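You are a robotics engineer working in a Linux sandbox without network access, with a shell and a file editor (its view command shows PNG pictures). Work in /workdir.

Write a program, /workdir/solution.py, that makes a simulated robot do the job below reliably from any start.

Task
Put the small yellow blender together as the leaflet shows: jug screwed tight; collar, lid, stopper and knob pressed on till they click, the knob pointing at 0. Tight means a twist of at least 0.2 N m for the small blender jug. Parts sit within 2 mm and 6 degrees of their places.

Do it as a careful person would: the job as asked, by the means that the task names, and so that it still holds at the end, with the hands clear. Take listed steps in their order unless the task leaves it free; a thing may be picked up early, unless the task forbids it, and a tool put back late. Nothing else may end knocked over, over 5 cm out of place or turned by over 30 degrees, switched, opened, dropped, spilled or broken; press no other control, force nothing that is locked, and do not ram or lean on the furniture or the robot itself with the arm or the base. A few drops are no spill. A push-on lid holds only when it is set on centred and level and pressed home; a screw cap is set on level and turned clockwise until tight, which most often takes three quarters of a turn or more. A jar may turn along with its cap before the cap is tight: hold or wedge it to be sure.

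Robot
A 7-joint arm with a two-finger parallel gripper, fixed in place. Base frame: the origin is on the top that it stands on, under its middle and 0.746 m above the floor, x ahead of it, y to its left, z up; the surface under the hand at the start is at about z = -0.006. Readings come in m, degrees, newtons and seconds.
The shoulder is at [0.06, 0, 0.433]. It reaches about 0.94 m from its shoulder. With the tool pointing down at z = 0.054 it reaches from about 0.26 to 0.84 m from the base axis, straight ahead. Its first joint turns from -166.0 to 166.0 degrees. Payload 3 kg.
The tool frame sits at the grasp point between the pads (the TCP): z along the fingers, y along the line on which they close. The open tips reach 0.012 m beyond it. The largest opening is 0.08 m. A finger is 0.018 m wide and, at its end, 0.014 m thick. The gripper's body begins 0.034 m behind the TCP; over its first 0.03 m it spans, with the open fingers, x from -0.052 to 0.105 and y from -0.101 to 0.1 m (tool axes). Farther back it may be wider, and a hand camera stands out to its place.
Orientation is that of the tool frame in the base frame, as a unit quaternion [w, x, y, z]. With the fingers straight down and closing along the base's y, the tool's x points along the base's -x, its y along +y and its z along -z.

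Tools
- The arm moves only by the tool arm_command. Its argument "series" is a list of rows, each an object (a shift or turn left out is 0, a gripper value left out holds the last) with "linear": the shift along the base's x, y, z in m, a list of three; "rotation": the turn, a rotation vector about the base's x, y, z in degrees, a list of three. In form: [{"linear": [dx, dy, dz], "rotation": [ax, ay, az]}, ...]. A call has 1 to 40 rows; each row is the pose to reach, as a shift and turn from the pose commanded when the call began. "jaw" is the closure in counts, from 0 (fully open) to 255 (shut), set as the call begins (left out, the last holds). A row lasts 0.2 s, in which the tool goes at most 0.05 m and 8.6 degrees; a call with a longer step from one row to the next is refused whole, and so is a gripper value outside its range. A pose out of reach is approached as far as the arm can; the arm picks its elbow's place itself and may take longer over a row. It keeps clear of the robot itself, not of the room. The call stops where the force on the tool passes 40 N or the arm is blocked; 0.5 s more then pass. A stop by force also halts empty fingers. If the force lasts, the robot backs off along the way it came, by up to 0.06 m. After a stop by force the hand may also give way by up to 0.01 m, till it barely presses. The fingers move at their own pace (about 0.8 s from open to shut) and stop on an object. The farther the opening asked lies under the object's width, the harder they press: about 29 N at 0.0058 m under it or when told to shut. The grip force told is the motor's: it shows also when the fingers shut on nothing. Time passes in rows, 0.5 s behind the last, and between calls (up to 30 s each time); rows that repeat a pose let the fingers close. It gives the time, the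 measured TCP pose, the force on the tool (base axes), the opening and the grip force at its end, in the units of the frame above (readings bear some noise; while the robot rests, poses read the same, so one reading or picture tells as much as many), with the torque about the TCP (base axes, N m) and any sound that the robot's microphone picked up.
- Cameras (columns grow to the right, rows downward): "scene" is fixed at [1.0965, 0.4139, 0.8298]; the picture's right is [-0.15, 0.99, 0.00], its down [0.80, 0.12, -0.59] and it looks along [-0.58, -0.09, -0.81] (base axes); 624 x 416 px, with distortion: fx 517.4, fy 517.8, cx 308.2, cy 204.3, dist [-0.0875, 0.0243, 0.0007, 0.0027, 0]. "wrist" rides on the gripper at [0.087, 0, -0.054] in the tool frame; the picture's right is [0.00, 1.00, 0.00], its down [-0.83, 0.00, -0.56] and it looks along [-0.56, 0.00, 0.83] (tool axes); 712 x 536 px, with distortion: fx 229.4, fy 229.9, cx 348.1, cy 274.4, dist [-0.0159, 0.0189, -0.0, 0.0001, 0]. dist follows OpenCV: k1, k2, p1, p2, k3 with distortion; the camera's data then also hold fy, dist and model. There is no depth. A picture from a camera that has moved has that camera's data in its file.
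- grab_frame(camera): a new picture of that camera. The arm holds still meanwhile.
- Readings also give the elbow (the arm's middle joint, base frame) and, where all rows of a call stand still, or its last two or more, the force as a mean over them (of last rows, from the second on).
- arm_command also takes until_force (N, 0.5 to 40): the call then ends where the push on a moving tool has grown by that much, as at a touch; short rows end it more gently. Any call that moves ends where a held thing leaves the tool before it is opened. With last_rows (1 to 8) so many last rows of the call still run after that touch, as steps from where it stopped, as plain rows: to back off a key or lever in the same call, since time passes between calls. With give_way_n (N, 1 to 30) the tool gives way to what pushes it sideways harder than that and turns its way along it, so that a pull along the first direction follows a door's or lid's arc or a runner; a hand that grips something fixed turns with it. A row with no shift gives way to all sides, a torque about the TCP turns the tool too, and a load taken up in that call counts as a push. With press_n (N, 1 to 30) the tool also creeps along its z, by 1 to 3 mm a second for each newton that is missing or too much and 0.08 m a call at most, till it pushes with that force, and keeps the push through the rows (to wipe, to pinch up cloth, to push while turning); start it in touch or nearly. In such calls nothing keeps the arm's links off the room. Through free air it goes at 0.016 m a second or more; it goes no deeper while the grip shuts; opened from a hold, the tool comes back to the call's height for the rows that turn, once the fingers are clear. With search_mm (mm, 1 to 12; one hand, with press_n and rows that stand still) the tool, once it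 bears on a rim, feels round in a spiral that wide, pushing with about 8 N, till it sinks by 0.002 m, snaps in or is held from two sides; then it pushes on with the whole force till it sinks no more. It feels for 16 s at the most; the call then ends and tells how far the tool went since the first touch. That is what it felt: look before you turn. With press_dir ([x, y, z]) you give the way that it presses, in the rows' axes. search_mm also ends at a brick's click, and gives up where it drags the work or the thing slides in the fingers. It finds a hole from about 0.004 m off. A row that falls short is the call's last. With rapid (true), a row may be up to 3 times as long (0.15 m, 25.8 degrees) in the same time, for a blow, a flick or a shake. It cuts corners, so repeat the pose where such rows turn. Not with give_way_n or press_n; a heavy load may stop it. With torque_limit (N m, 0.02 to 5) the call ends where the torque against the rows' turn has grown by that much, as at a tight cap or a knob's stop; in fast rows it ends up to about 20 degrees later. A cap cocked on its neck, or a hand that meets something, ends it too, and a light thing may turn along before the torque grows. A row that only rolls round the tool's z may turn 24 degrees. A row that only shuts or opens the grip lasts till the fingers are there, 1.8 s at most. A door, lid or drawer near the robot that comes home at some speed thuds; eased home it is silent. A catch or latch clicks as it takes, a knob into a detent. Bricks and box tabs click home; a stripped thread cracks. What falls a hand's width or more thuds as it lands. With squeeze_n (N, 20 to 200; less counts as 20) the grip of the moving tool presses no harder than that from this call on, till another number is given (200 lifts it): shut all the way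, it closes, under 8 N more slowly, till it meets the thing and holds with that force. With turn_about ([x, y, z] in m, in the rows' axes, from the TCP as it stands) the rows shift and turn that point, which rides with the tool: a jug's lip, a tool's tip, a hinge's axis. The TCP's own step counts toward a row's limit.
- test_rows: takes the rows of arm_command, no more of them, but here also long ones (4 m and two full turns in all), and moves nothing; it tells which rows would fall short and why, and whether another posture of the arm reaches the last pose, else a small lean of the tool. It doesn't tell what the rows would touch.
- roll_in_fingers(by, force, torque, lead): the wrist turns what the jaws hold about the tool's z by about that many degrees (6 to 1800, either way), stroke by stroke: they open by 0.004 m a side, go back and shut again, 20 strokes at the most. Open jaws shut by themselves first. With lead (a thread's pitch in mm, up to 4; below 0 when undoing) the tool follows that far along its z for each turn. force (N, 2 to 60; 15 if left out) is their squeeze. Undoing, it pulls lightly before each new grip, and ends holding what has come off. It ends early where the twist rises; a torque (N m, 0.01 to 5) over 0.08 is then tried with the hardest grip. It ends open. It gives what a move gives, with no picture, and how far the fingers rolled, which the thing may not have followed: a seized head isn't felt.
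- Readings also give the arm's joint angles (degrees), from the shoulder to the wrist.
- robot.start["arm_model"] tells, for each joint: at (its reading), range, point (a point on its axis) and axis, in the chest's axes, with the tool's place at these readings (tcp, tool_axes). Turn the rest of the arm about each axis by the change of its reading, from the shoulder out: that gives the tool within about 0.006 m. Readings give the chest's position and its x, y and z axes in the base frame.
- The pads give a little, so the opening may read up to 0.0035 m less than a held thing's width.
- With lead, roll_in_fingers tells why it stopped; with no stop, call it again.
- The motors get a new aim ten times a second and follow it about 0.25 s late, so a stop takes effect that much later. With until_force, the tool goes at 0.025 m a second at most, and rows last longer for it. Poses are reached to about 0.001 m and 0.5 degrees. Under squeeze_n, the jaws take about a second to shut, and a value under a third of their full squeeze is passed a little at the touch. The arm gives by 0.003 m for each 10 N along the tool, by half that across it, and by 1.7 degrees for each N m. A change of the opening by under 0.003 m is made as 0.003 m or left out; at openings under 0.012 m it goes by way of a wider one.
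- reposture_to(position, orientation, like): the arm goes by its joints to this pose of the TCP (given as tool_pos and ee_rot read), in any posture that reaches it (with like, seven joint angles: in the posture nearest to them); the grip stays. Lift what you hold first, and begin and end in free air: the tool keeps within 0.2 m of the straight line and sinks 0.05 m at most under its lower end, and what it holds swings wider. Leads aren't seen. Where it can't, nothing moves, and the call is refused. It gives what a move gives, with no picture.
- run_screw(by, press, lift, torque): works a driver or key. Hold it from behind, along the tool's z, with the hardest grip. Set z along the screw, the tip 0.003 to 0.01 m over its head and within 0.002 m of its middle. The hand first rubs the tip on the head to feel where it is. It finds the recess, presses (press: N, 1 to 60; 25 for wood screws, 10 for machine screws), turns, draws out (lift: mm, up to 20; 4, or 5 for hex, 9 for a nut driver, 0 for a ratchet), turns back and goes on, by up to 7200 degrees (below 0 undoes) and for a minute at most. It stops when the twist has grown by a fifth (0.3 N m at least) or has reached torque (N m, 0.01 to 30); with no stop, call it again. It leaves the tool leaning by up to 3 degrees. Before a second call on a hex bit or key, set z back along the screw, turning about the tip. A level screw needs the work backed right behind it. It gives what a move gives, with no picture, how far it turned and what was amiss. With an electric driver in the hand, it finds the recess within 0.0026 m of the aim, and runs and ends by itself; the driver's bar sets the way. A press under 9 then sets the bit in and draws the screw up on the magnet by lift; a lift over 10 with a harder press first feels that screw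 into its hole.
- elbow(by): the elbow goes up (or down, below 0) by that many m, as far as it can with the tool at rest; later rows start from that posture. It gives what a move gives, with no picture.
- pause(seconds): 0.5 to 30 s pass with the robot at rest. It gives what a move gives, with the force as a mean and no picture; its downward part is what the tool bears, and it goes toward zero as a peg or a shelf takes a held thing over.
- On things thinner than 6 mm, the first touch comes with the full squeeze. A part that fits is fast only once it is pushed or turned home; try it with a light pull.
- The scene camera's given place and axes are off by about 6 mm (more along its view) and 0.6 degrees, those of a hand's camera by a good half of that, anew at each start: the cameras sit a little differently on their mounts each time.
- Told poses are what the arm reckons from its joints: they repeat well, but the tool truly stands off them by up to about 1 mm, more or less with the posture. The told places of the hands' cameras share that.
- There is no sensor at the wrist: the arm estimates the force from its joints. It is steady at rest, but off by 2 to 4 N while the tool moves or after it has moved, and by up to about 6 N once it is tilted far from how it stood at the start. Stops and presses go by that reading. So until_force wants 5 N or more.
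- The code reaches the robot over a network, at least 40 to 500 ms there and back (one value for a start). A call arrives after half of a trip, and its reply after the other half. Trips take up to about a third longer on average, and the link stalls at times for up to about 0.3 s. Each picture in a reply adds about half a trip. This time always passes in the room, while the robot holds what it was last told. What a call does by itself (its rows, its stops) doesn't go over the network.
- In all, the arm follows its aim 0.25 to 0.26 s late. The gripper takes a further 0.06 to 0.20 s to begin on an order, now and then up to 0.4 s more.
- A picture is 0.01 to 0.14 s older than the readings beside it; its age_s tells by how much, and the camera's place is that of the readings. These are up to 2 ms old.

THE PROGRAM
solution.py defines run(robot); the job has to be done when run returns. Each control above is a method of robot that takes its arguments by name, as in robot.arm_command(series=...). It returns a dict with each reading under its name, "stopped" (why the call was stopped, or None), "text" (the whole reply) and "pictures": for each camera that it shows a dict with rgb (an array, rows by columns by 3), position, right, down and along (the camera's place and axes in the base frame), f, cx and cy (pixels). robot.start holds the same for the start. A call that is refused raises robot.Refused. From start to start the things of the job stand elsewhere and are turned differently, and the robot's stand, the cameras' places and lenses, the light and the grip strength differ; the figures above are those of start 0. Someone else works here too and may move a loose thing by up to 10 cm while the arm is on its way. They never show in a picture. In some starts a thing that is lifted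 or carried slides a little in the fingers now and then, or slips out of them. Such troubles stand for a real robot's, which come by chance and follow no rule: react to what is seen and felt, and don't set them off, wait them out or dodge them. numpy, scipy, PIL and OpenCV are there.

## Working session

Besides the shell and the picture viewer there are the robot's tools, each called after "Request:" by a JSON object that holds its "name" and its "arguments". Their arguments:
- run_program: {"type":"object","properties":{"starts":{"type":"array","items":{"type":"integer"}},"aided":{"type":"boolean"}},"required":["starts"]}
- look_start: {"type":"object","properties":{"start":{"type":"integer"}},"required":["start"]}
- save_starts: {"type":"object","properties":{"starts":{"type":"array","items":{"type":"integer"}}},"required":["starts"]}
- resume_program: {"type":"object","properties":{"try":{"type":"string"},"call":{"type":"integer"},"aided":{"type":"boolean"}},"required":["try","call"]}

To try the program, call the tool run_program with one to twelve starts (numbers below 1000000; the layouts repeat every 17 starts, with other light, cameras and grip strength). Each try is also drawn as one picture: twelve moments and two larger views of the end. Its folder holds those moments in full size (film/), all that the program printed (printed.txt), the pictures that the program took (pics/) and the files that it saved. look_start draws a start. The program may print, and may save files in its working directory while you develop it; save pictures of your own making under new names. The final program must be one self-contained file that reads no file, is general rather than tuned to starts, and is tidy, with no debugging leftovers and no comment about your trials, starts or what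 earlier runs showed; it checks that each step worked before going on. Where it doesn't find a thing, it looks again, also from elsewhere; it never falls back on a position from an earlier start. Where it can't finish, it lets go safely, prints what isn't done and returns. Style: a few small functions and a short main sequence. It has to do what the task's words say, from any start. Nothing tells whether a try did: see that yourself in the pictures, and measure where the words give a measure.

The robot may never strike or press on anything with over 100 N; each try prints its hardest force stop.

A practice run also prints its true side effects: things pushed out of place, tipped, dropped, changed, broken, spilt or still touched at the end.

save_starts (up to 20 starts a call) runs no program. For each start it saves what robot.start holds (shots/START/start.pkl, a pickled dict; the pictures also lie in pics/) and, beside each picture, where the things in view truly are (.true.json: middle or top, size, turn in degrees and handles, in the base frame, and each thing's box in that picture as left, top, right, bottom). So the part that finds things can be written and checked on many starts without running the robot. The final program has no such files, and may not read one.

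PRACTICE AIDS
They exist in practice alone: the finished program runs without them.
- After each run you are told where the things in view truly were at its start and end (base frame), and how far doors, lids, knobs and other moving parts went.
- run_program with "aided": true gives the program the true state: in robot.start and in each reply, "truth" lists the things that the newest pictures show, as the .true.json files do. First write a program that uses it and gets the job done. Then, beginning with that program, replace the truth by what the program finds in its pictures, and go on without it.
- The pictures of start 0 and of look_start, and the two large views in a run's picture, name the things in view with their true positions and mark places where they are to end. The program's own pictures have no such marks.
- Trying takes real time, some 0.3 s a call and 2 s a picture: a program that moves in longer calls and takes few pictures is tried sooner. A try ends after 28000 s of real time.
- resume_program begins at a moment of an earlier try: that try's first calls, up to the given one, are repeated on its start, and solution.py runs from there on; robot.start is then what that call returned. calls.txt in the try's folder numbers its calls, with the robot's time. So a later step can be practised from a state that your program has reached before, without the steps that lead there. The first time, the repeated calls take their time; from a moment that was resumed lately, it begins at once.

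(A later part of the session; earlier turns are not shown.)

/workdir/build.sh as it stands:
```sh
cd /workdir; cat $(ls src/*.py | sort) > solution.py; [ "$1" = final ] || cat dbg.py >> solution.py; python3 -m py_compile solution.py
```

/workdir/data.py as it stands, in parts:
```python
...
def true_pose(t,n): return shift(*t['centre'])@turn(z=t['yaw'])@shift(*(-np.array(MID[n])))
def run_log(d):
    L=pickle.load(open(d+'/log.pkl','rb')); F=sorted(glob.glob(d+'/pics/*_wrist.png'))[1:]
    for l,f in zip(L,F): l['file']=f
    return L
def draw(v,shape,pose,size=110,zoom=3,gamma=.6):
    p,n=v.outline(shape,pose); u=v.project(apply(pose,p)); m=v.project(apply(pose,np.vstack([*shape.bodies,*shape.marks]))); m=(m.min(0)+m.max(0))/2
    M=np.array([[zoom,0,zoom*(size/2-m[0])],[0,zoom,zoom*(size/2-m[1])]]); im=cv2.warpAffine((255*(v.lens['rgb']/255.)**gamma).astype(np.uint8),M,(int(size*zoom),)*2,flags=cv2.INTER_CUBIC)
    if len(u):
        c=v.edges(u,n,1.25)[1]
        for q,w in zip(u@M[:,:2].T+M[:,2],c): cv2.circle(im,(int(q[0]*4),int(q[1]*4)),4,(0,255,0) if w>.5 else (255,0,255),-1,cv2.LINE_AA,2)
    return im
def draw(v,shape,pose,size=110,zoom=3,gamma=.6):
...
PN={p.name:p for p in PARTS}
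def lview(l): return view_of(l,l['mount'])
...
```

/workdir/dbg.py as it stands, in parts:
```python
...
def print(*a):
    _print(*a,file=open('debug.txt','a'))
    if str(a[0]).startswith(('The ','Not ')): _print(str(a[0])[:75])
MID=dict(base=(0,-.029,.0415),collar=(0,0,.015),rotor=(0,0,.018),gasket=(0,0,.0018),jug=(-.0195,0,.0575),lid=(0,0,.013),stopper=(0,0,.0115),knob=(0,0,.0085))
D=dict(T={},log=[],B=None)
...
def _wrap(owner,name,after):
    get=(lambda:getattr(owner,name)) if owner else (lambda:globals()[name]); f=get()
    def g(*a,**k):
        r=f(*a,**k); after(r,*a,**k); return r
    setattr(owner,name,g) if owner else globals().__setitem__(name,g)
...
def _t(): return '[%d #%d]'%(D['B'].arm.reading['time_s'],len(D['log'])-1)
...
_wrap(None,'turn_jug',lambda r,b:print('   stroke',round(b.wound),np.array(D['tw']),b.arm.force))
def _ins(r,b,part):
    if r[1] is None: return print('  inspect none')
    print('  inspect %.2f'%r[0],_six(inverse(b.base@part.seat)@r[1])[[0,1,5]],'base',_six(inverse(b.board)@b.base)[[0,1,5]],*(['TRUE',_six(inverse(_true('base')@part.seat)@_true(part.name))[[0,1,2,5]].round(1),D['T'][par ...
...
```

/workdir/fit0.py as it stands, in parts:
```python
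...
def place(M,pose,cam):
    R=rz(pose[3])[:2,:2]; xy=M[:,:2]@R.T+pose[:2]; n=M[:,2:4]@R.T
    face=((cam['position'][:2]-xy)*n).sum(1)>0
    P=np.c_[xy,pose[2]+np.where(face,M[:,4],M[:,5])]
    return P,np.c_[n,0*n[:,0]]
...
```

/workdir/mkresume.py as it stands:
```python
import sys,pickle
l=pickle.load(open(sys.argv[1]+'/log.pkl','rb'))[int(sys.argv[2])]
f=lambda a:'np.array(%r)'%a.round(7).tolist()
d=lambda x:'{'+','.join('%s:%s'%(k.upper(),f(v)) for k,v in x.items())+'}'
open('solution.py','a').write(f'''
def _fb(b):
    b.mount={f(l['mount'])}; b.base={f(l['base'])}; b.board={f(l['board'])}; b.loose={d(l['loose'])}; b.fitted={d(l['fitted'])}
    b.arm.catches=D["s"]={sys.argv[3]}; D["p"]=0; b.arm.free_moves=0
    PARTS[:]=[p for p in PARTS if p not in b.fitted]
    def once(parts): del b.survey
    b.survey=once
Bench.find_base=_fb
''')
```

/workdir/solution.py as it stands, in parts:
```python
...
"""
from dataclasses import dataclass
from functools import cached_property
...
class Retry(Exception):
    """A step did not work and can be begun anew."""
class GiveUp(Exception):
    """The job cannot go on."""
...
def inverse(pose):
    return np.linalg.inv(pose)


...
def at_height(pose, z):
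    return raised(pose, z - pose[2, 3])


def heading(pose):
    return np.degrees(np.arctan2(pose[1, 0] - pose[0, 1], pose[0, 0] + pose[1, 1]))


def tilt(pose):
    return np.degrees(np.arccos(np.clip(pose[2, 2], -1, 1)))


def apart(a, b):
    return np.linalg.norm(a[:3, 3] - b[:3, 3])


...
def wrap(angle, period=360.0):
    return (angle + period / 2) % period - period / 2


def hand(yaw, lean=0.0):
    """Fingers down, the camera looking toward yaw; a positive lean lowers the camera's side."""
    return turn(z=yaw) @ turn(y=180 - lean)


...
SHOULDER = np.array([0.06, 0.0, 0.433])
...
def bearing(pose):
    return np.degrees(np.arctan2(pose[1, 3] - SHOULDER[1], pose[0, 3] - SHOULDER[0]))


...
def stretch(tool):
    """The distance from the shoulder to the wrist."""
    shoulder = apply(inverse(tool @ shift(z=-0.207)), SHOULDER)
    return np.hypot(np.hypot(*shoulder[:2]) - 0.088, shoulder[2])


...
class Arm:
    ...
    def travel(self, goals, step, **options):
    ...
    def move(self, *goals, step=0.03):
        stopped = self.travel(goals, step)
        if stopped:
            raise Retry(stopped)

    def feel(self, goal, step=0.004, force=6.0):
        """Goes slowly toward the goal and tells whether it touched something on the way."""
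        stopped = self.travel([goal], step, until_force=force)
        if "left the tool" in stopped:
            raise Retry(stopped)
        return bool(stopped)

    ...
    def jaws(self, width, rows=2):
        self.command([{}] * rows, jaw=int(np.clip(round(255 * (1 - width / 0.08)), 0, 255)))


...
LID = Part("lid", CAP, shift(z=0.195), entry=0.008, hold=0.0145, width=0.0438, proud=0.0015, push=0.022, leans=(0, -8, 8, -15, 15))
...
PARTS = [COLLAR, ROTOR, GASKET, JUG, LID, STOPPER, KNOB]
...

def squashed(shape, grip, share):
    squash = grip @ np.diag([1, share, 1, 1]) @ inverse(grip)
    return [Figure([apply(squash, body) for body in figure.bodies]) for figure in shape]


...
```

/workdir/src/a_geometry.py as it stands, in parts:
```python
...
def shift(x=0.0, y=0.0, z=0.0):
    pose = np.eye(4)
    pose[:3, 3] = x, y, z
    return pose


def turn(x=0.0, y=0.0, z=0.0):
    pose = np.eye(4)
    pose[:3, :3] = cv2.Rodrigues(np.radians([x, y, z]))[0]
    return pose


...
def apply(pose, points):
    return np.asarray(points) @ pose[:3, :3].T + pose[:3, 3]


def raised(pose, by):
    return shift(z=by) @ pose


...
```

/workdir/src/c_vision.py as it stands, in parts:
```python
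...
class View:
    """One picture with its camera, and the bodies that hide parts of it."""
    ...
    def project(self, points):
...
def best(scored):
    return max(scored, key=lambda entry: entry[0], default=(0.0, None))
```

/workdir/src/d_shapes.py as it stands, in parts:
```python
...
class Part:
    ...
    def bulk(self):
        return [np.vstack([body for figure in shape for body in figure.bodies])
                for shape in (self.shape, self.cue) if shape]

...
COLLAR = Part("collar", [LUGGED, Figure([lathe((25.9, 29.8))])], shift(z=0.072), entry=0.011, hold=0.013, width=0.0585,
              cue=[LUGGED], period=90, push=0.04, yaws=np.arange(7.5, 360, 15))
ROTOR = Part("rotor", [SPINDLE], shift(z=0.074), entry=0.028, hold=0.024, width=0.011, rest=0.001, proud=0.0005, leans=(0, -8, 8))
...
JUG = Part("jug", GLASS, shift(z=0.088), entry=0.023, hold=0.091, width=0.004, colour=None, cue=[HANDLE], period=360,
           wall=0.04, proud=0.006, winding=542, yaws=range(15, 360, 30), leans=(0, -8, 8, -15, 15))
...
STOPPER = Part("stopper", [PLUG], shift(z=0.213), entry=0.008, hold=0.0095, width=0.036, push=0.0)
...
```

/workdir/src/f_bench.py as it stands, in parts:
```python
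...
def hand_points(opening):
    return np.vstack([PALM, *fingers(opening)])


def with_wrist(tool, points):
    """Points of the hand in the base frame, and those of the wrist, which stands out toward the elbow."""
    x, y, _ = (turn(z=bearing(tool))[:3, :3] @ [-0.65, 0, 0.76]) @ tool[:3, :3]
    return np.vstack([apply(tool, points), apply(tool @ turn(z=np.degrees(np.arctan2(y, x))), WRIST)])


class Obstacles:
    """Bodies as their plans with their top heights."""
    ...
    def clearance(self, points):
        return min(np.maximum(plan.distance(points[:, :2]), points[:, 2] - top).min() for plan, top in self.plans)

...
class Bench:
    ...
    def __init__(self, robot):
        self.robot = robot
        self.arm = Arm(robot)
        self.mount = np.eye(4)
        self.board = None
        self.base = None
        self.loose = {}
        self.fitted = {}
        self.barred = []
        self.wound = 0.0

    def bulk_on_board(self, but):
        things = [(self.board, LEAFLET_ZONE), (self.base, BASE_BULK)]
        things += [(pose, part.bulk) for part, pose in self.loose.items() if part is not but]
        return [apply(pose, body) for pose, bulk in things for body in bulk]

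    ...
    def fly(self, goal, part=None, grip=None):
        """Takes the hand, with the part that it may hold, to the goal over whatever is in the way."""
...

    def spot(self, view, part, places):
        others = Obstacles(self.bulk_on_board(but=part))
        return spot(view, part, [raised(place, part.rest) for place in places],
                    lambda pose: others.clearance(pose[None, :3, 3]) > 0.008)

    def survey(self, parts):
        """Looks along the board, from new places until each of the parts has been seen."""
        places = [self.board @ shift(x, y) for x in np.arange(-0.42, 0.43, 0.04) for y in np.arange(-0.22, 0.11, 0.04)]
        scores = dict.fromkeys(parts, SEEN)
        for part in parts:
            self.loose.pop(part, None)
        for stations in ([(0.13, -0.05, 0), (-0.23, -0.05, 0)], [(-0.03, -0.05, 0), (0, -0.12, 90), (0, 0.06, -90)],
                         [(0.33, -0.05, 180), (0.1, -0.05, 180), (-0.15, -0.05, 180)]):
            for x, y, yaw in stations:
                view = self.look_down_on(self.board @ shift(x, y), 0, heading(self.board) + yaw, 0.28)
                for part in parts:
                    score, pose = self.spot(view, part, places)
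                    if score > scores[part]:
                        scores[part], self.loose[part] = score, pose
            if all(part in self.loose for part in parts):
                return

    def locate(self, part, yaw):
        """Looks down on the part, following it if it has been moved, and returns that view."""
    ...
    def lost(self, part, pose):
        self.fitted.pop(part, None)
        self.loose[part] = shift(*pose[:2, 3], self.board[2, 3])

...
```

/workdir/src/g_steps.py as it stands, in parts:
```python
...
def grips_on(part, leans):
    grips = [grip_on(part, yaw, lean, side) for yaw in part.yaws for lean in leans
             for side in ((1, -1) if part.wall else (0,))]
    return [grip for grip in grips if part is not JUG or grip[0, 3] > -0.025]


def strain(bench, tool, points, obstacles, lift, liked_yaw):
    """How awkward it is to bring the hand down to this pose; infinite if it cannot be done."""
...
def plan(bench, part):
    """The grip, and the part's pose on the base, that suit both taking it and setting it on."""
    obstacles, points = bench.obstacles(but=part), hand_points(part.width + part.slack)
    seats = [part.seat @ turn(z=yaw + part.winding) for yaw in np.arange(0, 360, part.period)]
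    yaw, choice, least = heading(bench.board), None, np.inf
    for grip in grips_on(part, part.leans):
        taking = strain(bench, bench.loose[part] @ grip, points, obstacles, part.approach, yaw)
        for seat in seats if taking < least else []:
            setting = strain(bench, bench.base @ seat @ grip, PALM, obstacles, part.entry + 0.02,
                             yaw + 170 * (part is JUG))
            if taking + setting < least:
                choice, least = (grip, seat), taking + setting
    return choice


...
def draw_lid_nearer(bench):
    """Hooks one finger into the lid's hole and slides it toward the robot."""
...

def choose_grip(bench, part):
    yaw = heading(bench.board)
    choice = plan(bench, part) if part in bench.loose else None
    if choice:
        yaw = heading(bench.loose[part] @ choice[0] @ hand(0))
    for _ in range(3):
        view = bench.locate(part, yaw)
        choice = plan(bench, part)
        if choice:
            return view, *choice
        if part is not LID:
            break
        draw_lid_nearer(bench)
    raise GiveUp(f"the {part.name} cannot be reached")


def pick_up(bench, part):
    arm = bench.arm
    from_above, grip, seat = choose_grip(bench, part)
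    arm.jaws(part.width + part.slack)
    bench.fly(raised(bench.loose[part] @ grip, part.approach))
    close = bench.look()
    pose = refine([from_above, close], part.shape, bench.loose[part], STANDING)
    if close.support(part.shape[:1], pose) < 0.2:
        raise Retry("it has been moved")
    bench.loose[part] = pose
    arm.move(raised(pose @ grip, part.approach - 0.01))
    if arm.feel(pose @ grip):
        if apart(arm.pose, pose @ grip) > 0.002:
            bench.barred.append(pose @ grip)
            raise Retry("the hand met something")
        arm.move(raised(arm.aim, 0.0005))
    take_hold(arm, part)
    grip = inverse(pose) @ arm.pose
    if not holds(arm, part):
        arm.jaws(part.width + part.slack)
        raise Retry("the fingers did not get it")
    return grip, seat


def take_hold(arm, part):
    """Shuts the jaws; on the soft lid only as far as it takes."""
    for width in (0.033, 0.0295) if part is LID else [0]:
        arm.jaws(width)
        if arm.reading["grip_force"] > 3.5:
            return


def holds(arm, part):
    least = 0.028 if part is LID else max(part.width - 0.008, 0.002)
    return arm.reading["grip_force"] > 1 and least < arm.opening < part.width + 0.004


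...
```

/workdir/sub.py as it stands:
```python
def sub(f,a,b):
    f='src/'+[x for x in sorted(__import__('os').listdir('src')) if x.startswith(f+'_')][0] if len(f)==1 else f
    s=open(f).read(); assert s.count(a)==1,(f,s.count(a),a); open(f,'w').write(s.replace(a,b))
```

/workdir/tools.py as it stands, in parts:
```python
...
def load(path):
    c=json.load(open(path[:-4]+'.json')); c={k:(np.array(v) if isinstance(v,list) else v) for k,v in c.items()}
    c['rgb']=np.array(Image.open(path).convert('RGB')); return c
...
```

```bash
cd /workdir && cat > ed.py <<'E'
from sub import sub
sub('d','    yaws: tuple =','    tips: tuple = ()        # tilts at which it may come to lie after a fall\n    yaws: tuple =')
sub('d','push=0.04,','push=0.04, tips=(90, 180),')
sub('d','proud=0.0005,','proud=0.0005, tips=(127,),')
sub('d','winding=542,','winding=542, tips=(68,),')
sub('d','push=0.022,','push=0.022, tips=(180,),')
sub('d','push=0.0)','push=0.0, tips=(63, 90, 180))')
sub('d','            period=360)','            period=360, tips=(90, 180))')
sub('d','''    @property
    def height(self):''','''    def laid(self, place, tip, yaw):
        """Its pose with its middle over the place and its top tipped toward yaw."""
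        pose = turn(z=yaw) @ turn(y=tip) @ turn(z=45) @ shift(z=-self.height / 2)
        return shift(*place[:3, 3]) @ raised(pose, -apply(pose, self.bulk[0])[:, 2].min())

    @property
    def height(self):''')
E
python3 ed.py; cat > t20.py <<'E'
from data import *
ims=[]
m=run_log('runs/041_start15')[10]['mount']
F=sorted(glob.glob('runs/049_start15/pics/*wrist.png')); print(F)
def crop(v,c,size=120):
    u=v.project(np.array(c)); z=300/size; M=np.array([[z,0,150-z*u[0]],[0,z,150-z*u[1]]]); return cv2.warpAffine((255*(v.lens['rgb']/255.)**.7).astype(np.uint8),M,(300,300),flags=cv2.INTER_CUBIC)
v=View(load(F[3]),m); ims+=[crop(v,[.368,.162,.03]),crop(v,[.311,.108,.015])]
L=run_log('runs/037_start11'); ims+=[crop(lview(L[25]),L[25]['truth']['jug']['centre'],220)]
L=run_log('runs/037_start29')
for i in (41,42,49,50): print(L[i]['tag']); ims+=[crop(lview(L[i]),L[i]['truth']['stopper']['centre'])]
L=run_log('runs/041_start15'); l=[l for l in L if l['tag']=='locate' and l['part']=='knob'][-1]; ims+=[crop(lview(l),l['truth']['knob']['centre'],80)]
cv2.imwrite('o.png',np.vstack([np.hstack(ims[:4]),np.hstack(ims[4:])])[...,::-1])
E
python3 t20.py
```

```text
['runs/049_start15/pics/023_wrist.png', 'runs/049_start15/pics/024_wrist.png', 'runs/049_start15/pics/039_wrist.png', 'runs/049_start15/pics/054_wrist.png', 'runs/049_start15/pics/069_wrist.png']
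locate
pick_up
locate
pick_up
```

View /workdir/o.png

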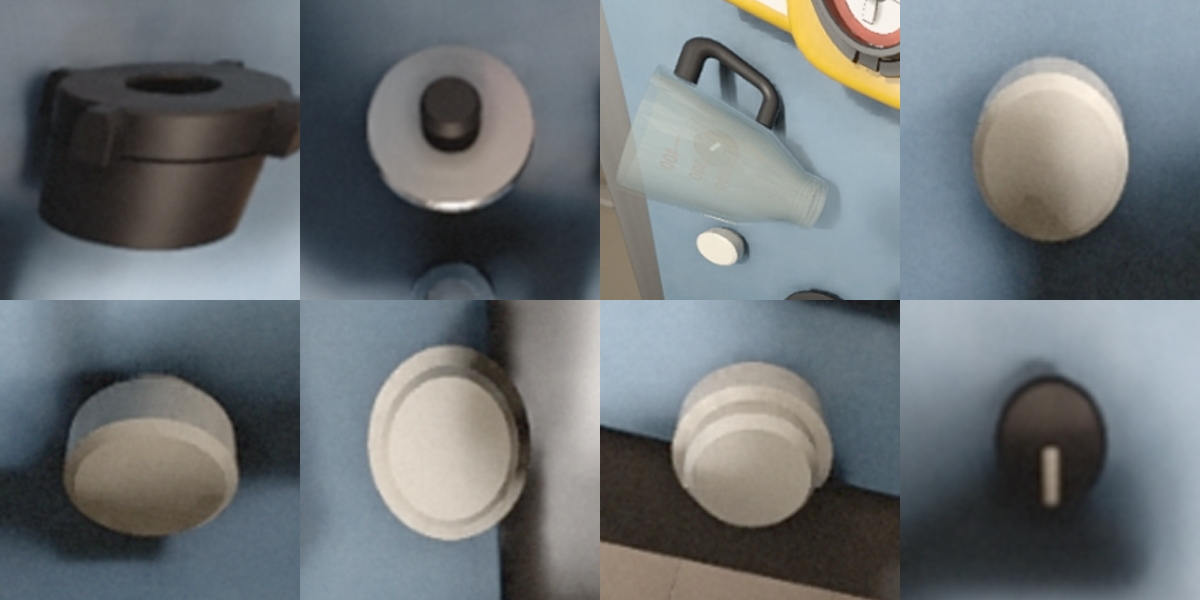

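```bash
cd /workdir && cat > t21.py <<'E'
from data import *
def hyp(v,part,c,z):
    place=shift(c[0]+.004,c[1]-.003,z); out=[]
    for tip in (0,*part.tips):
        ps=[raised(place,part.rest)] if tip==0 else [part.laid(place,tip,y) for y in range(0,360,360 if tip==180 else 15)]
        out.append(spot(v,part,ps))
    return out
if __name__=='__main__':
    m=run_log('runs/041_start15')[10]; F=sorted(glob.glob('runs/049_start15/pics/*wrist.png'))
    v=View(load(F[3]),m['mount']); z=m['board'][2,3]; ims=[]
    def go(v,part,c,z):
        t=time.time(); h=hyp(v,part,c,z); print(part.name,np.array([s for s,_ in h]),'%.1fs'%(time.time()-t)); ims.append(draw(v,part.shape,best(h[1:])[1],None,240))
    go(v,COLLAR,[.368,.162],z); go(v,ROTOR,[.311,.108],z)
    l=run_log('runs/037_start11')[25]; go(lview(l),JUG,l['truth']['jug']['centre'],l['board'][2,3])
    L=run_log('runs/037_start29')
    for i in (49,50): l=L[i]; go(lview(l),STOPPER,l['truth']['stopper']['centre'],l['board'][2,3])
    cv2.imwrite('o.png',np.hstack(ims)[...,::-1])
    R={}
    for d in sorted(glob.glob('runs/041*')+glob.glob('runs/032*')):
        for l in run_log(d):
            if l['tag']=='locate' and l['part'] in l['truth'] and PN[l['part']].tips and l['truth'][l['part']]['tilt']<3:
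                R.setdefault(l['part'],[]).append([s for s,_ in hyp(lview(l),PN[l['part']],true_pose(l['truth'][l['part']],l['part'])[:3,3],l['board'][2,3])])
    for k,r in R.items(): r=np.array(r); print(k,len(r),'upright min',np.sort(r[:,0])[:4],'tipped max',r[:,1:].max(0),'max margin',(r[:,1:]-r[:,:1]).max(0))
E
python3 t21.py
```

```text
collar [0.26 0.81 0.18] 0.5s
rotor [0.4  0.85] 0.2s
jug [0.21 0.33] 0.7s
stopper [0.42 0.57 0.53 0.97] 0.9s
stopper [0.56 0.49 0.64 0.91] 1.0s
collar 24 upright min [0.64 0.69 0.71 0.78] tipped max [0.45 0.57] max margin [-0.25 -0.25]
rotor 18 upright min [0.89 0.91 0.95 0.95] tipped max [0.45] max margin [-0.5]
jug 18 upright min [0.   0.   0.75 0.77] tipped max [0.98] max margin [0.18]
lid 42 upright min [0.43 0.56 0.57 0.59] tipped max [0.54] max margin [0.05]
stopper 16 upright min [0.92 0.93 0.94 0.94] tipped max [0.85 0.78 0.98] max margin [-0.11 -0.15 -0.  ]
knob 17 upright min [0.   0.49 0.51 0.52] tipped max [0.52 0.81] max margin [0.   0.03]
```

View /workdir/o.png

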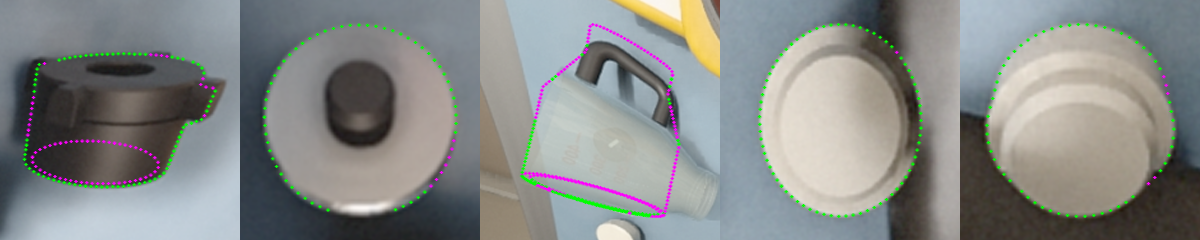

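```bash
cd /workdir && python3 -c "
import json,glob
for f in sorted(glob.glob('shots/0/pics/*scene*.true.json')):
    d=json.load(open(f)); d=d if isinstance(d,list) else d.get('things',d)
    print([t for t in d if 'board' in t['name']])
"; cat > ed.py <<'E'
from sub import sub
sub('a','from dataclasses import dataclass','from dataclasses import dataclass, replace')
sub('d','push=0.022, tips=(180,),','push=0.022,')
sub('d','    yaws: tuple =','    waist: float = 0.0      # height at which it is gripped then\n    yaws: tuple =')
sub('d','push=0.04, tips=(90, 180),','push=0.04, tips=(90, 180), waist=0.018,')
sub('d','tips=(127,),','tips=(127,), waist=0.009,')
sub('d','tips=(63, 90, 180))','tips=(63, 90, 180), waist=0.015)')
sub('d','period=360, tips=(90, 180))','period=360, tips=(90, 180), waist=0.008)')
sub('a','''def apart(''','''def direction(vector):
    return np.degrees(np.arctan2(vector[1], vector[0]))


def apart(''')
sub('b','np.degrees(np.arctan2(pose[1, 3] - SHOULDER[1], pose[0, 3] - SHOULDER[0]))','direction(pose[:3, 3] - SHOULDER)')
sub('f','''    x, y, _ = (turn(z=bearing(tool))[:3, :3] @ [-0.65, 0, 0.76]) @ tool[:3, :3]
''','''    elbow = (turn(z=bearing(tool))[:3, :3] @ [-0.65, 0, 0.76]) @ tool[:3, :3]
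''')
sub('f','np.degrees(np.arctan2(y, x))','direction(elbow)')
sub('e','''def squashed''','''def spot_tipped(view, part, places, free):
    """The same for a part that lies on its side or its top."""
    outlined = replace(part, shape=part.shape[-1:]) if part is JUG else part
    for step in (30, 6):
        poses = [part.laid(place, tip, yaw) for tip in part.tips for yaw in range(0, 360, step if tip < 180 else 360)
                 for place in places]
        score, pose = spot(view, outlined, poses, free)
        if not score:
            break
        places = [at_height(pose @ shift(z=part.height / 2), places[0][2, 3])]
    return score, pose


def squashed''')
s=open('src/f_bench.py').read(); a=s.index('    def spot(self'); b=s.index('    def survey')
open('src/f_bench.py','w').write(s[:a]+'''    def spot(self, view, part, places, thorough=True):
        """The part's score and pose: upright, unless a thorough search finds it clearly better lying tipped."""
        others = Obstacles(self.bulk_on_board(but=part))

        def free(pose):
            return others.clearance(pose[None, :3, 3]) > 0.008
        score, pose = spot(view, part, [raised(place, lift) for place in places for lift in {0, part.rest}], free)
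        if thorough and part.tips:
            tipped = spot_tipped(view, part, places if score < 0.6 else [at_height(pose, self.board[2, 3])], free)
            if tipped[0] > max(score + 0.15, 0.5):
                return tipped
        return score, pose

'''+s[b:])
sub('f','self.spot(view, part, places)\n                    if','self.spot(view, part, places, thorough=len(parts) == 1)\n                    if')
sub('f','''        self.barred = []
''','''        self.barred = []
        self.cleared = []
''')
sub('g','''def choose_grip''','''def push_jug_up(bench):
    """Pushes the lying jug by the top of its mouth, over the edge of its foot, until it falls onto the foot."""
    arm, jug = bench.arm, bench.loose[JUG]
    yaw = direction(jug[:3, 2])
    edge = shift(*apply(shift(*jug[:3, 3]) @ turn(z=yaw) @ turn(y=tilt(jug)), [0.025, 0, 0])) @ turn(z=yaw)
    rims = [apply(edge @ shift(0.01) @ turn(y=tip), [-0.065, 0, JUG.height]) for tip in np.linspace(tilt(jug), 10, 12)]
    facing = min((yaw, yaw + 180), key=lambda angle: abs(wrap(angle - bearing(jug) - 45)))
    tools = [shift(*rim) @ shift(z=-0.006) @ hand(facing) for rim in rims]
    start = shift(*0.03 * edge[:3, 0]) @ tools[0]
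    arm.jaws(0.01)
    bench.fly(raised(start, 0.04))
    arm.travel([start, *tools], 0.005, until_force=8)
    arm.move(raised(arm.aim, 0.04), step=0.005)
    bench.lost(JUG, edge)


def handholds(part, pose, floor):
    """Pairs of tool poses, to take the part and to let go of it. Between them a tipped part is turned toward upright."""
    if tilt(pose) < 30:
        return [(pose @ grip, pose @ grip) for grip in grips_on(part, part.leans)]
    x, y, z = apply(pose, [0, 0, part.waist])
    yaws = [direction(pose[:3, 2])] if tilt(pose) < 170 else direction(pose[:3, 0]) + np.arange(45, 360, 90)
    swing = min(tilt(pose), 68)
    return [[shift(x, y, max(z, floor + 0.0135)) @ hand(yaw + flip, lean) @ shift(z=-0.004) for lean in leans]
            for yaw in yaws for flip, leans in ((0, (23 - swing, 23)), (180, (23, 23 - swing)))]


def set_aside(bench, part):
    """Puts a part that lies tipped or awkwardly on a place that has been cleared."""
    arm, pose, floor = bench.arm, bench.loose[part], bench.board[2, 3]
    width = min(2 * part.radius + 0.016, 0.08) if tilt(pose) > 30 else part.width + part.slack
    obstacles, points, ways = bench.obstacles(but=part), hand_points(width), []
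    for taking, turned in handholds(part, pose, floor):
        body = apply(turned @ inverse(taking) @ pose, part.bulk[0])
        lowest = min(body[:, 2].min(), apply(turned, points)[:, 2].min() - 0.001)
        for place in bench.cleared or [at_height(pose, floor)]:
            for spin in range(0, 360, 30):
                setting = shift(*place[:3, 3]) @ turn(z=spin) @ shift(*-body.mean(0)[:2], -lowest) @ turned
                cost = sum(strain(bench, tool, points, obstacles, 0.05, bearing(tool) + 45) for tool in (taking, setting))
                ways.append((-cost - 10 * stretch(setting), (taking, setting)))
    ease, (taking, setting) = best(ways)
    if np.isinf(ease):
        raise GiveUp(f"the {part.name} cannot be reached")
    arm.jaws(width)
    bench.fly(raised(taking, 0.05))
    if arm.feel(taking) and apart(arm.pose, taking) > 0.003:
        bench.barred.append(taking)
        raise Retry("the hand met something")
    take_hold(arm, part)
    arm.move(raised(arm.aim, 0.03), step=0.007)
    bench.fly(raised(setting, 0.03), part, inverse(pose) @ taking)
    arm.feel(setting, 0.003)
    bench.loose[part] = setting @ inverse(taking) @ pose
    arm.jaws(width)
    arm.move(raised(arm.aim, 0.05), step=0.01)


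def choose_grip''')
s=open('src/g_steps.py').read(); a=s.index('def choose_grip'); b=s.index('def pick_up')
open('src/g_steps.py','w').write(s[:a]+'''def choose_grip(bench, part):
    """Finds the part and a way to take it. One that lies tipped or out of reach is first put right."""
    yaw = heading(bench.board)
    if part in bench.loose and (choice := plan(bench, part)):
        yaw = heading(bench.loose[part] @ choice[0] @ hand(0))
    for _ in range(5):
        view = bench.locate(part, yaw)
        if choice := plan(bench, part):
            return view, *choice
        if part is LID:
            draw_lid_nearer(bench)
        elif part is JUG and tilt(bench.loose[JUG]) > 30:
            push_jug_up(bench)
        else:
            set_aside(bench, part)
    raise GiveUp(f"the {part.name} cannot be taken as it lies")


'''+s[b:])
sub('g','''    for grip in grips_on(part, part.leans):
        taking''','''    for grip in grips_on(part, part.leans) if tilt(bench.loose[part]) < 30 else []:
        taking''')
sub('g','''    grip = inverse(pose) @ arm.pose
    if not holds(arm, part):
        arm.jaws(part.width + part.slack)
        raise Retry("the fingers did not get it")
''','''    grip = inverse(pose) @ arm.pose
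    if not holds(arm, part):
        arm.jaws(part.width + part.slack)
        raise Retry("the fingers did not get it")
    if not part.rest:
        bench.cleared.append(pose)
''')
sub('dbg.py',"def _ins(","""_wrap(Bench,'locate',lambda r,b,part,y:tilt(b.loose[part])>5 and print(_t(),'tipped',part.name,round(tilt(b.loose[part])),apply(b.loose[part],MID[part.name])*1e3,D['T'].get(part.name,{}).get('centre'),D['T'].get(part.name,{}).get('tilt')))
def _ins(""")
sub('mkresume.py','    PARTS[:]','    b.cleared=[b.board@shift(-.149,-.112)]\n    PARTS[:]')
E
python3 ed.py; bash build.sh; python3 mkresume.py runs/037_start11 25 1; echo "PARTS[4:]=[]" >> solution.py
```

```text
[{'name': 'blue drying board', 'centre': [0.483, 0.299, 0.004], 'size': [0.84, 0.3, 0.019], 'yaw': 44.0, 'tilt': 0, 'foot_top_z': [-0.006, 0.013], 'box': [143, 71, 501, 411]}]
```

Request:
{"name": "resume_program", "arguments": {"try": "037_start11", "call": 98, "aided": true}}

```text
start 11: the program ran to its end; ended at 398 s after 38 calls; force stops 0; side effects: none; picture: runs/050_start11/film.png
truly, at the start (base frame, m): yellow motor base middle [0.532, 0.242, 0.043], turned 29.0 degrees; steel rotor middle [0.354, 0.048, 0.021], turned 29.0 degrees; rubber gasket middle [0.339, 0.177, 0.01], turned 29.0 degrees; screw collar middle [0.441, 0.097, 0.017], turned 41.0 degrees; small blender jug middle [0.668, 0.349, 0.059], turned 49.0 degrees; small jug lid middle [0.807, 0.406, 0.015], turned 29.0 degrees; white stopper middle [0.797, 0.281, 0.013], turned 29.0 degrees; speed knob middle [0.71, 0.232, 0.01], turned 79.0 degrees; blue drying board middle [0.543, 0.223, 0.001], turned 29.0 degrees
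truly, at the end (base frame, m): yellow motor base middle [0.532, 0.242, 0.043], turned 29.0 degrees; steel rotor middle [0.518, 0.267, 0.094], turned 30.0 degrees; rubber gasket middle [0.518, 0.266, 0.088], turned 30.0 degrees; screw collar middle [0.518, 0.267, 0.089], turned 30.0 degrees; small blender jug middle [0.674, 0.255, 0.037], turned 31.0 degrees; small jug lid middle [0.807, 0.406, 0.015], turned 29.0 degrees; white stopper middle [0.797, 0.281, 0.013], turned 29.0 degrees; speed knob middle [0.713, 0.229, 0.01], turned 79.0 degrees; blue drying board middle [0.543, 0.223, 0.001], turned 29.0 degrees; small blender leaflet middle [0.382, 0.466, 0.124], turned 32.0 degrees
Not done: collar, rotor, gasket, jug (the jug is not to be seen)
catches 1 pops 0
```

```bash
cd /workdir && cat runs/050*/debug.txt | ./sq; bash build.sh; python3 mkresume.py runs/037_start29 43 2; echo "PARTS[6:]=[]" >> solution.py
```

```text
Not done: collar, rotor, gasket, jug (the jug is not to be seen)
```

Request:
{"name": "resume_program", "arguments": {"try": "037_start29", "call": 224, "aided": true}}

```text
start 29: the program ran to its end; ended at 743 s after 74 calls; force stops 0; side effects: none; picture: runs/051_start29/film.png
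truly, at the start (base frame, m): yellow motor base middle [0.42, 0.381, 0.05], turned 50.0 degrees; steel rotor middle [0.321, 0.137, 0.028], turned 50.0 degrees; rubber gasket middle [0.261, 0.253, 0.017], turned 50.0 degrees; screw collar middle [0.385, 0.214, 0.024], turned 62.0 degrees; small blender jug middle [0.509, 0.529, 0.066], turned 70.0 degrees; small jug lid middle [0.619, 0.631, 0.022], turned 50.0 degrees; white stopper middle [0.654, 0.51, 0.02], turned 50.0 degrees; speed knob middle [0.59, 0.434, 0.017], turned 100.0 degrees; blue drying board middle [0.436, 0.367, 0.008], turned 50.0 degrees
truly, at the end (base frame, m): yellow motor base middle [0.419, 0.381, 0.05], turned 50.0 degrees; steel rotor middle [0.396, 0.4, 0.101], turned 49.0 degrees; rubber gasket middle [0.397, 0.399, 0.094], turned 49.0 degrees; screw collar middle [0.397, 0.4, 0.096], turned 48.0 degrees; small blender jug middle [0.385, 0.383, 0.154], turned 54.0 degrees; small jug lid middle [0.397, 0.4, 0.217], turned 50.0 degrees; speed knob middle [0.59, 0.434, 0.017], turned 100.0 degrees; blue drying board middle [0.436, 0.367, 0.008], turned 50.0 degrees
The stopper: stopped in row 17: the arm was blocked (forearm on something o
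The stopper: the arm fell short
Not done: collar, rotor, gasket, jug, lid, stopper (the stopper is not to b
catches 2 pops 0
```

```bash
cd /workdir && cat runs/051*/debug.txt | ./sq
```

```text
[534 #4] tipped stopper 180 [545.64 282.84 20.04] [0.546, 0.283, 0.02] 180
The stopper: stopped in row 17: the arm was blocked (forearm on something outside); the commanded pose is now the measured one
[547 #5] tipped stopper 180 [546.05 283.23 20.04] [0.546, 0.283, 0.02] 180
[584 #7] tipped stopper 180 [365.54 177.19 20.04] [0.366, 0.177, 0.02] 0
[620 #9] tipped stopper 180 [399.17 231.85 20.04] [0.4, 0.232, 0.02] 0
 SHORT time_s: 641.6
tool_pos: [0.383, 0.2131, 0.1971]
ee_rot: [0.0, 0.924, 0.001, 0.382]
ft_force: [-1.9, -3.6, -0.2]
torque: [0.24, -0.47, 0.44]
opening: 0.0356
grip_force: 31.0
joint angles: [120.5, 47.7, -63.0, 170.8, 2.4, -33.0, -108.8]
elbow: [-0.0079, 0.2599, 0.618]
out of reach, approached as far a
The stopper: the arm fell short
Not done: collar, rotor, gasket, jug, lid, stopper (the stopper is not to be seen)
 heard thud t 741.5 rows 2 ['jaw']
```

```bash
cd /workdir && wc -l src/* && cat build.sh && cat src/a_geometry.py src/b_arm.py
```

```text
   88 src/a_geometry.py
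  160 src/b_arm.py
  220 src/c_vision.py
   81 src/d_shapes.py
  112 src/e_find.py
  191 src/f_bench.py
  412 src/g_steps.py
 1264 total
cd /workdir; cat $(ls src/*.py | sort) > solution.py; [ "$1" = final ] || cat dbg.py >> solution.py; python3 -m py_compile solution.py
"""Assembles the small yellow blender: collar, rotor, gasket, jug, lid, stopper, knob.

Poses are 4 x 4 matrices in the robot's base frame, lengths are in metres and angles
in degrees. A part's frame lies on its axis, at its foot.
"""
from dataclasses import dataclass, replace
from functools import cached_property

import cv2
import numpy as np
from scipy.ndimage import gaussian_filter1d
from scipy.optimize import least_squares
from scipy.spatial.transform import Rotation

MM = 0.001


class Retry(Exception):
    """A step did not work and can be begun anew."""


class GiveUp(Exception):
    """The job cannot go on."""


# ---------------------------------------------------------------- geometry

def shift(x=0.0, y=0.0, z=0.0):
    pose = np.eye(4)
    pose[:3, 3] = x, y, z
    return pose


def turn(x=0.0, y=0.0, z=0.0):
    pose = np.eye(4)
    pose[:3, :3] = cv2.Rodrigues(np.radians([x, y, z]))[0]
    return pose


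def inverse(pose):
    return np.linalg.inv(pose)


def apply(pose, points):
    return np.asarray(points) @ pose[:3, :3].T + pose[:3, 3]


def raised(pose, by):
    return shift(z=by) @ pose


def at_height(pose, z):
    return raised(pose, z - pose[2, 3])


def heading(pose):
    return np.degrees(np.arctan2(pose[1, 0] - pose[0, 1], pose[0, 0] + pose[1, 1]))


def tilt(pose):
    return np.degrees(np.arccos(np.clip(pose[2, 2], -1, 1)))


def direction(vector):
    return np.degrees(np.arctan2(vector[1], vector[0]))


def apart(a, b):
    return np.linalg.norm(a[:3, 3] - b[:3, 3])


def turn_between(a, b):
    return Rotation.from_matrix(b[:3, :3] @ a[:3, :3].T).as_rotvec(degrees=True)


def angle_between(a, b):
    return np.linalg.norm(turn_between(a, b))


def wrap(angle, period=360.0):
    return (angle + period / 2) % period - period / 2


def hand(yaw, lean=0.0):
    """Fingers down, the camera looking toward yaw; a positive lean lowers the camera's side."""
    return turn(z=yaw) @ turn(y=180 - lean)


# ---------------------------------------------------------------- arm

SHOULDER = np.array([0.06, 0.0, 0.433])
ROLL_RANGE = (-112.0, 202.0)
WRIST_REACH = (0.205, 0.713)
GIVE = 0.0003       # m per N along the tool
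PAD_GIVE = 0.00008  # m per N of grip force


def bearing(pose):
    return direction(pose[:3, 3] - SHOULDER)


def wrist_roll(tool):
    """The hand's yaw against the arm's plane, counted within the last joint's range."""
    middle = np.mean(ROLL_RANGE)
    return middle + wrap(heading(tool @ hand(0)) - bearing(tool) - middle)


def stretch(tool):
    """The distance from the shoulder to the wrist."""
    shoulder = apply(inverse(tool @ shift(z=-0.207)), SHOULDER)
    return np.hypot(np.hypot(*shoulder[:2]) - 0.088, shoulder[2])


def in_reach(tool):
    return WRIST_REACH[0] < stretch(tool) < WRIST_REACH[1] and ROLL_RANGE[0] < wrist_roll(tool) < ROLL_RANGE[1]


def inward(pose):
    return -turn(z=bearing(pose))[:3, 0]


def drawn_in(tool):
    return shift(*1.1 * max(stretch(tool) - WRIST_REACH[1], 0) * inward(tool)) @ tool


def plumb(pose):
    """The way to push for a force straight down, given that the arm yields outward under load."""
    return 0.28 * inward(pose) - [0, 0, 0.96]


def between(a, b, step):
    """Poses on the straight way from a to b, turning the way round that the wrist allows."""
    yaws = np.array([wrist_roll(p) + bearing(p) for p in (a, b)])
    leans = np.array([turn_between(hand(0), turn(z=-yaw) @ p) for p, yaw in zip((a, b), yaws)])
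    swing = abs(yaws[1] - yaws[0]) + np.linalg.norm(leans[1] - leans[0])
    count = int(max(apart(a, b) / step, swing / 8.0)) + 1
    shares = [np.array([1 - t, t]) for t in np.arange(1, count + 1) / count]
    return [shift(*(s @ [a[:3, 3], b[:3, 3]])) @ turn(z=s @ yaws) @ turn(*(s @ leans)) @ hand(0) for s in shares]


class Arm:
    """Moves the tool to absolute poses and keeps the latest readings and sounds."""

    def __init__(self, robot):
        self.robot = robot
        self.reading = robot.start
        self.aim = self.pose
        self.free_moves = 2
        self.catches = 0
        self.clicked = False

    @property
    def pose(self):
        pose = shift(*self.reading["tool_pos"])
        pose[:3, :3] = Rotation.from_quat(np.roll(self.reading["ee_rot"], -1)).as_matrix()
        return pose

    @property
    def opening(self):
        return self.reading["opening"]

    @property
    def held_width(self):
        return self.opening + min(PAD_GIVE * self.reading["grip_force"], 0.0017)

    @property
    def force(self):
        return np.array(self.reading["ft_force"])

    def command(self, rows, **options):
        """Runs rows and returns why they were stopped, or an empty text."""
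        try:
            self.reading = self.robot.arm_command(series=rows, **options)
        except self.robot.Refused as refusal:
            raise Retry(refusal) from refusal
        heard = str(self.reading.get("heard"))
        self.catches += heard.count("snap") - heard.count("pop")
        self.clicked |= "snap" in heard
        if self.reading["stopped"]:
            self.aim, self.free_moves = self.pose, 0
        elif "press_n" in options:
            self.aim = shift(*GIVE * options["press_n"] * np.array(options["press_dir"])) @ self.pose
            self.free_moves = 0
        return self.reading["stopped"] or ""

    def follow(self, poses, **options):
        rows = [{"linear": (p - self.aim)[:3, 3].tolist(), "rotation": turn_between(self.aim, p).tolist()}
                for p in poses]
        stopped = self.command(rows + rows[-1:], **options)
        if stopped:
            return stopped
        if apart(self.pose, poses[-1]) > 0.015 or angle_between(self.pose, poses[-1]) > 6:
            print('   SHORT', self.reading["text"][:300])
            self.aim, self.free_moves = self.pose, 0
            return "the arm fell short"
        far, self.aim = apart(self.aim, poses[-1]) > 0.012, poses[-1]
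        if far:
            self.free_moves += 1
            self.trim_aim(1 / min(self.free_moves, 8))
        return ""

    def trim_aim(self, share):
        """The commanded pose is not told, so it is averaged from where free moves end."""
        place = self.aim[:3, 3] + share * (self.pose - self.aim)[:3, 3]
        self.aim = turn(*(share * turn_between(self.aim, self.pose))) @ self.aim
        self.aim[:3, 3] = place

    def travel(self, goals, step, **options):
        path = [drawn_in(p) for a, b in zip([self.aim, *goals], goals) for p in between(a, b, step)]
        while path:
            path = between(self.aim, path[0], 0.04) + path[1:]
            count = min([i for i, p in enumerate(path) if angle_between(self.aim, p) > 170] + [39])
            stopped = self.follow(path[:count], **options)
            if stopped:
                return stopped
            path = path[count:]
        return ""

    def move(self, *goals, step=0.03):
        stopped = self.travel(goals, step)
        if stopped:
            raise Retry(stopped)

    def feel(self, goal, step=0.004, force=6.0):
        """Goes slowly toward the goal and tells whether it touched something on the way."""
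        stopped = self.travel([goal], step, until_force=force)
        if "left the tool" in stopped:
            raise Retry(stopped)
        return bool(stopped)

    def press(self, force, aside=(0.0, 0.0), **options):
        self.command([{"linear": [*aside, 0]}] * 5, press_n=force, press_dir=plumb(self.pose).tolist(), **options)

    def press_till_click(self, free_force):
        """Presses down harder and harder, giving way to side forces, and tells whether a catch took."""
        for force in (7, 11, 15, 20, 25, 30, 30):
            if not self.clicked:
                side = (self.force - free_force)[:2]
                self.press(force, 0.25 * MM * side * (np.linalg.norm(side) > 1.5))
        if not self.clicked:
            self.travel([shift(*0.002 * plumb(self.aim)) @ self.aim], 0.0005)
        self.travel([self.pose], 0.002)
        return self.clicked

    def jaws(self, width, rows=2):
        self.command([{}] * rows, jaw=int(np.clip(round(255 * (1 - width / 0.08)), 0, 255)))
```

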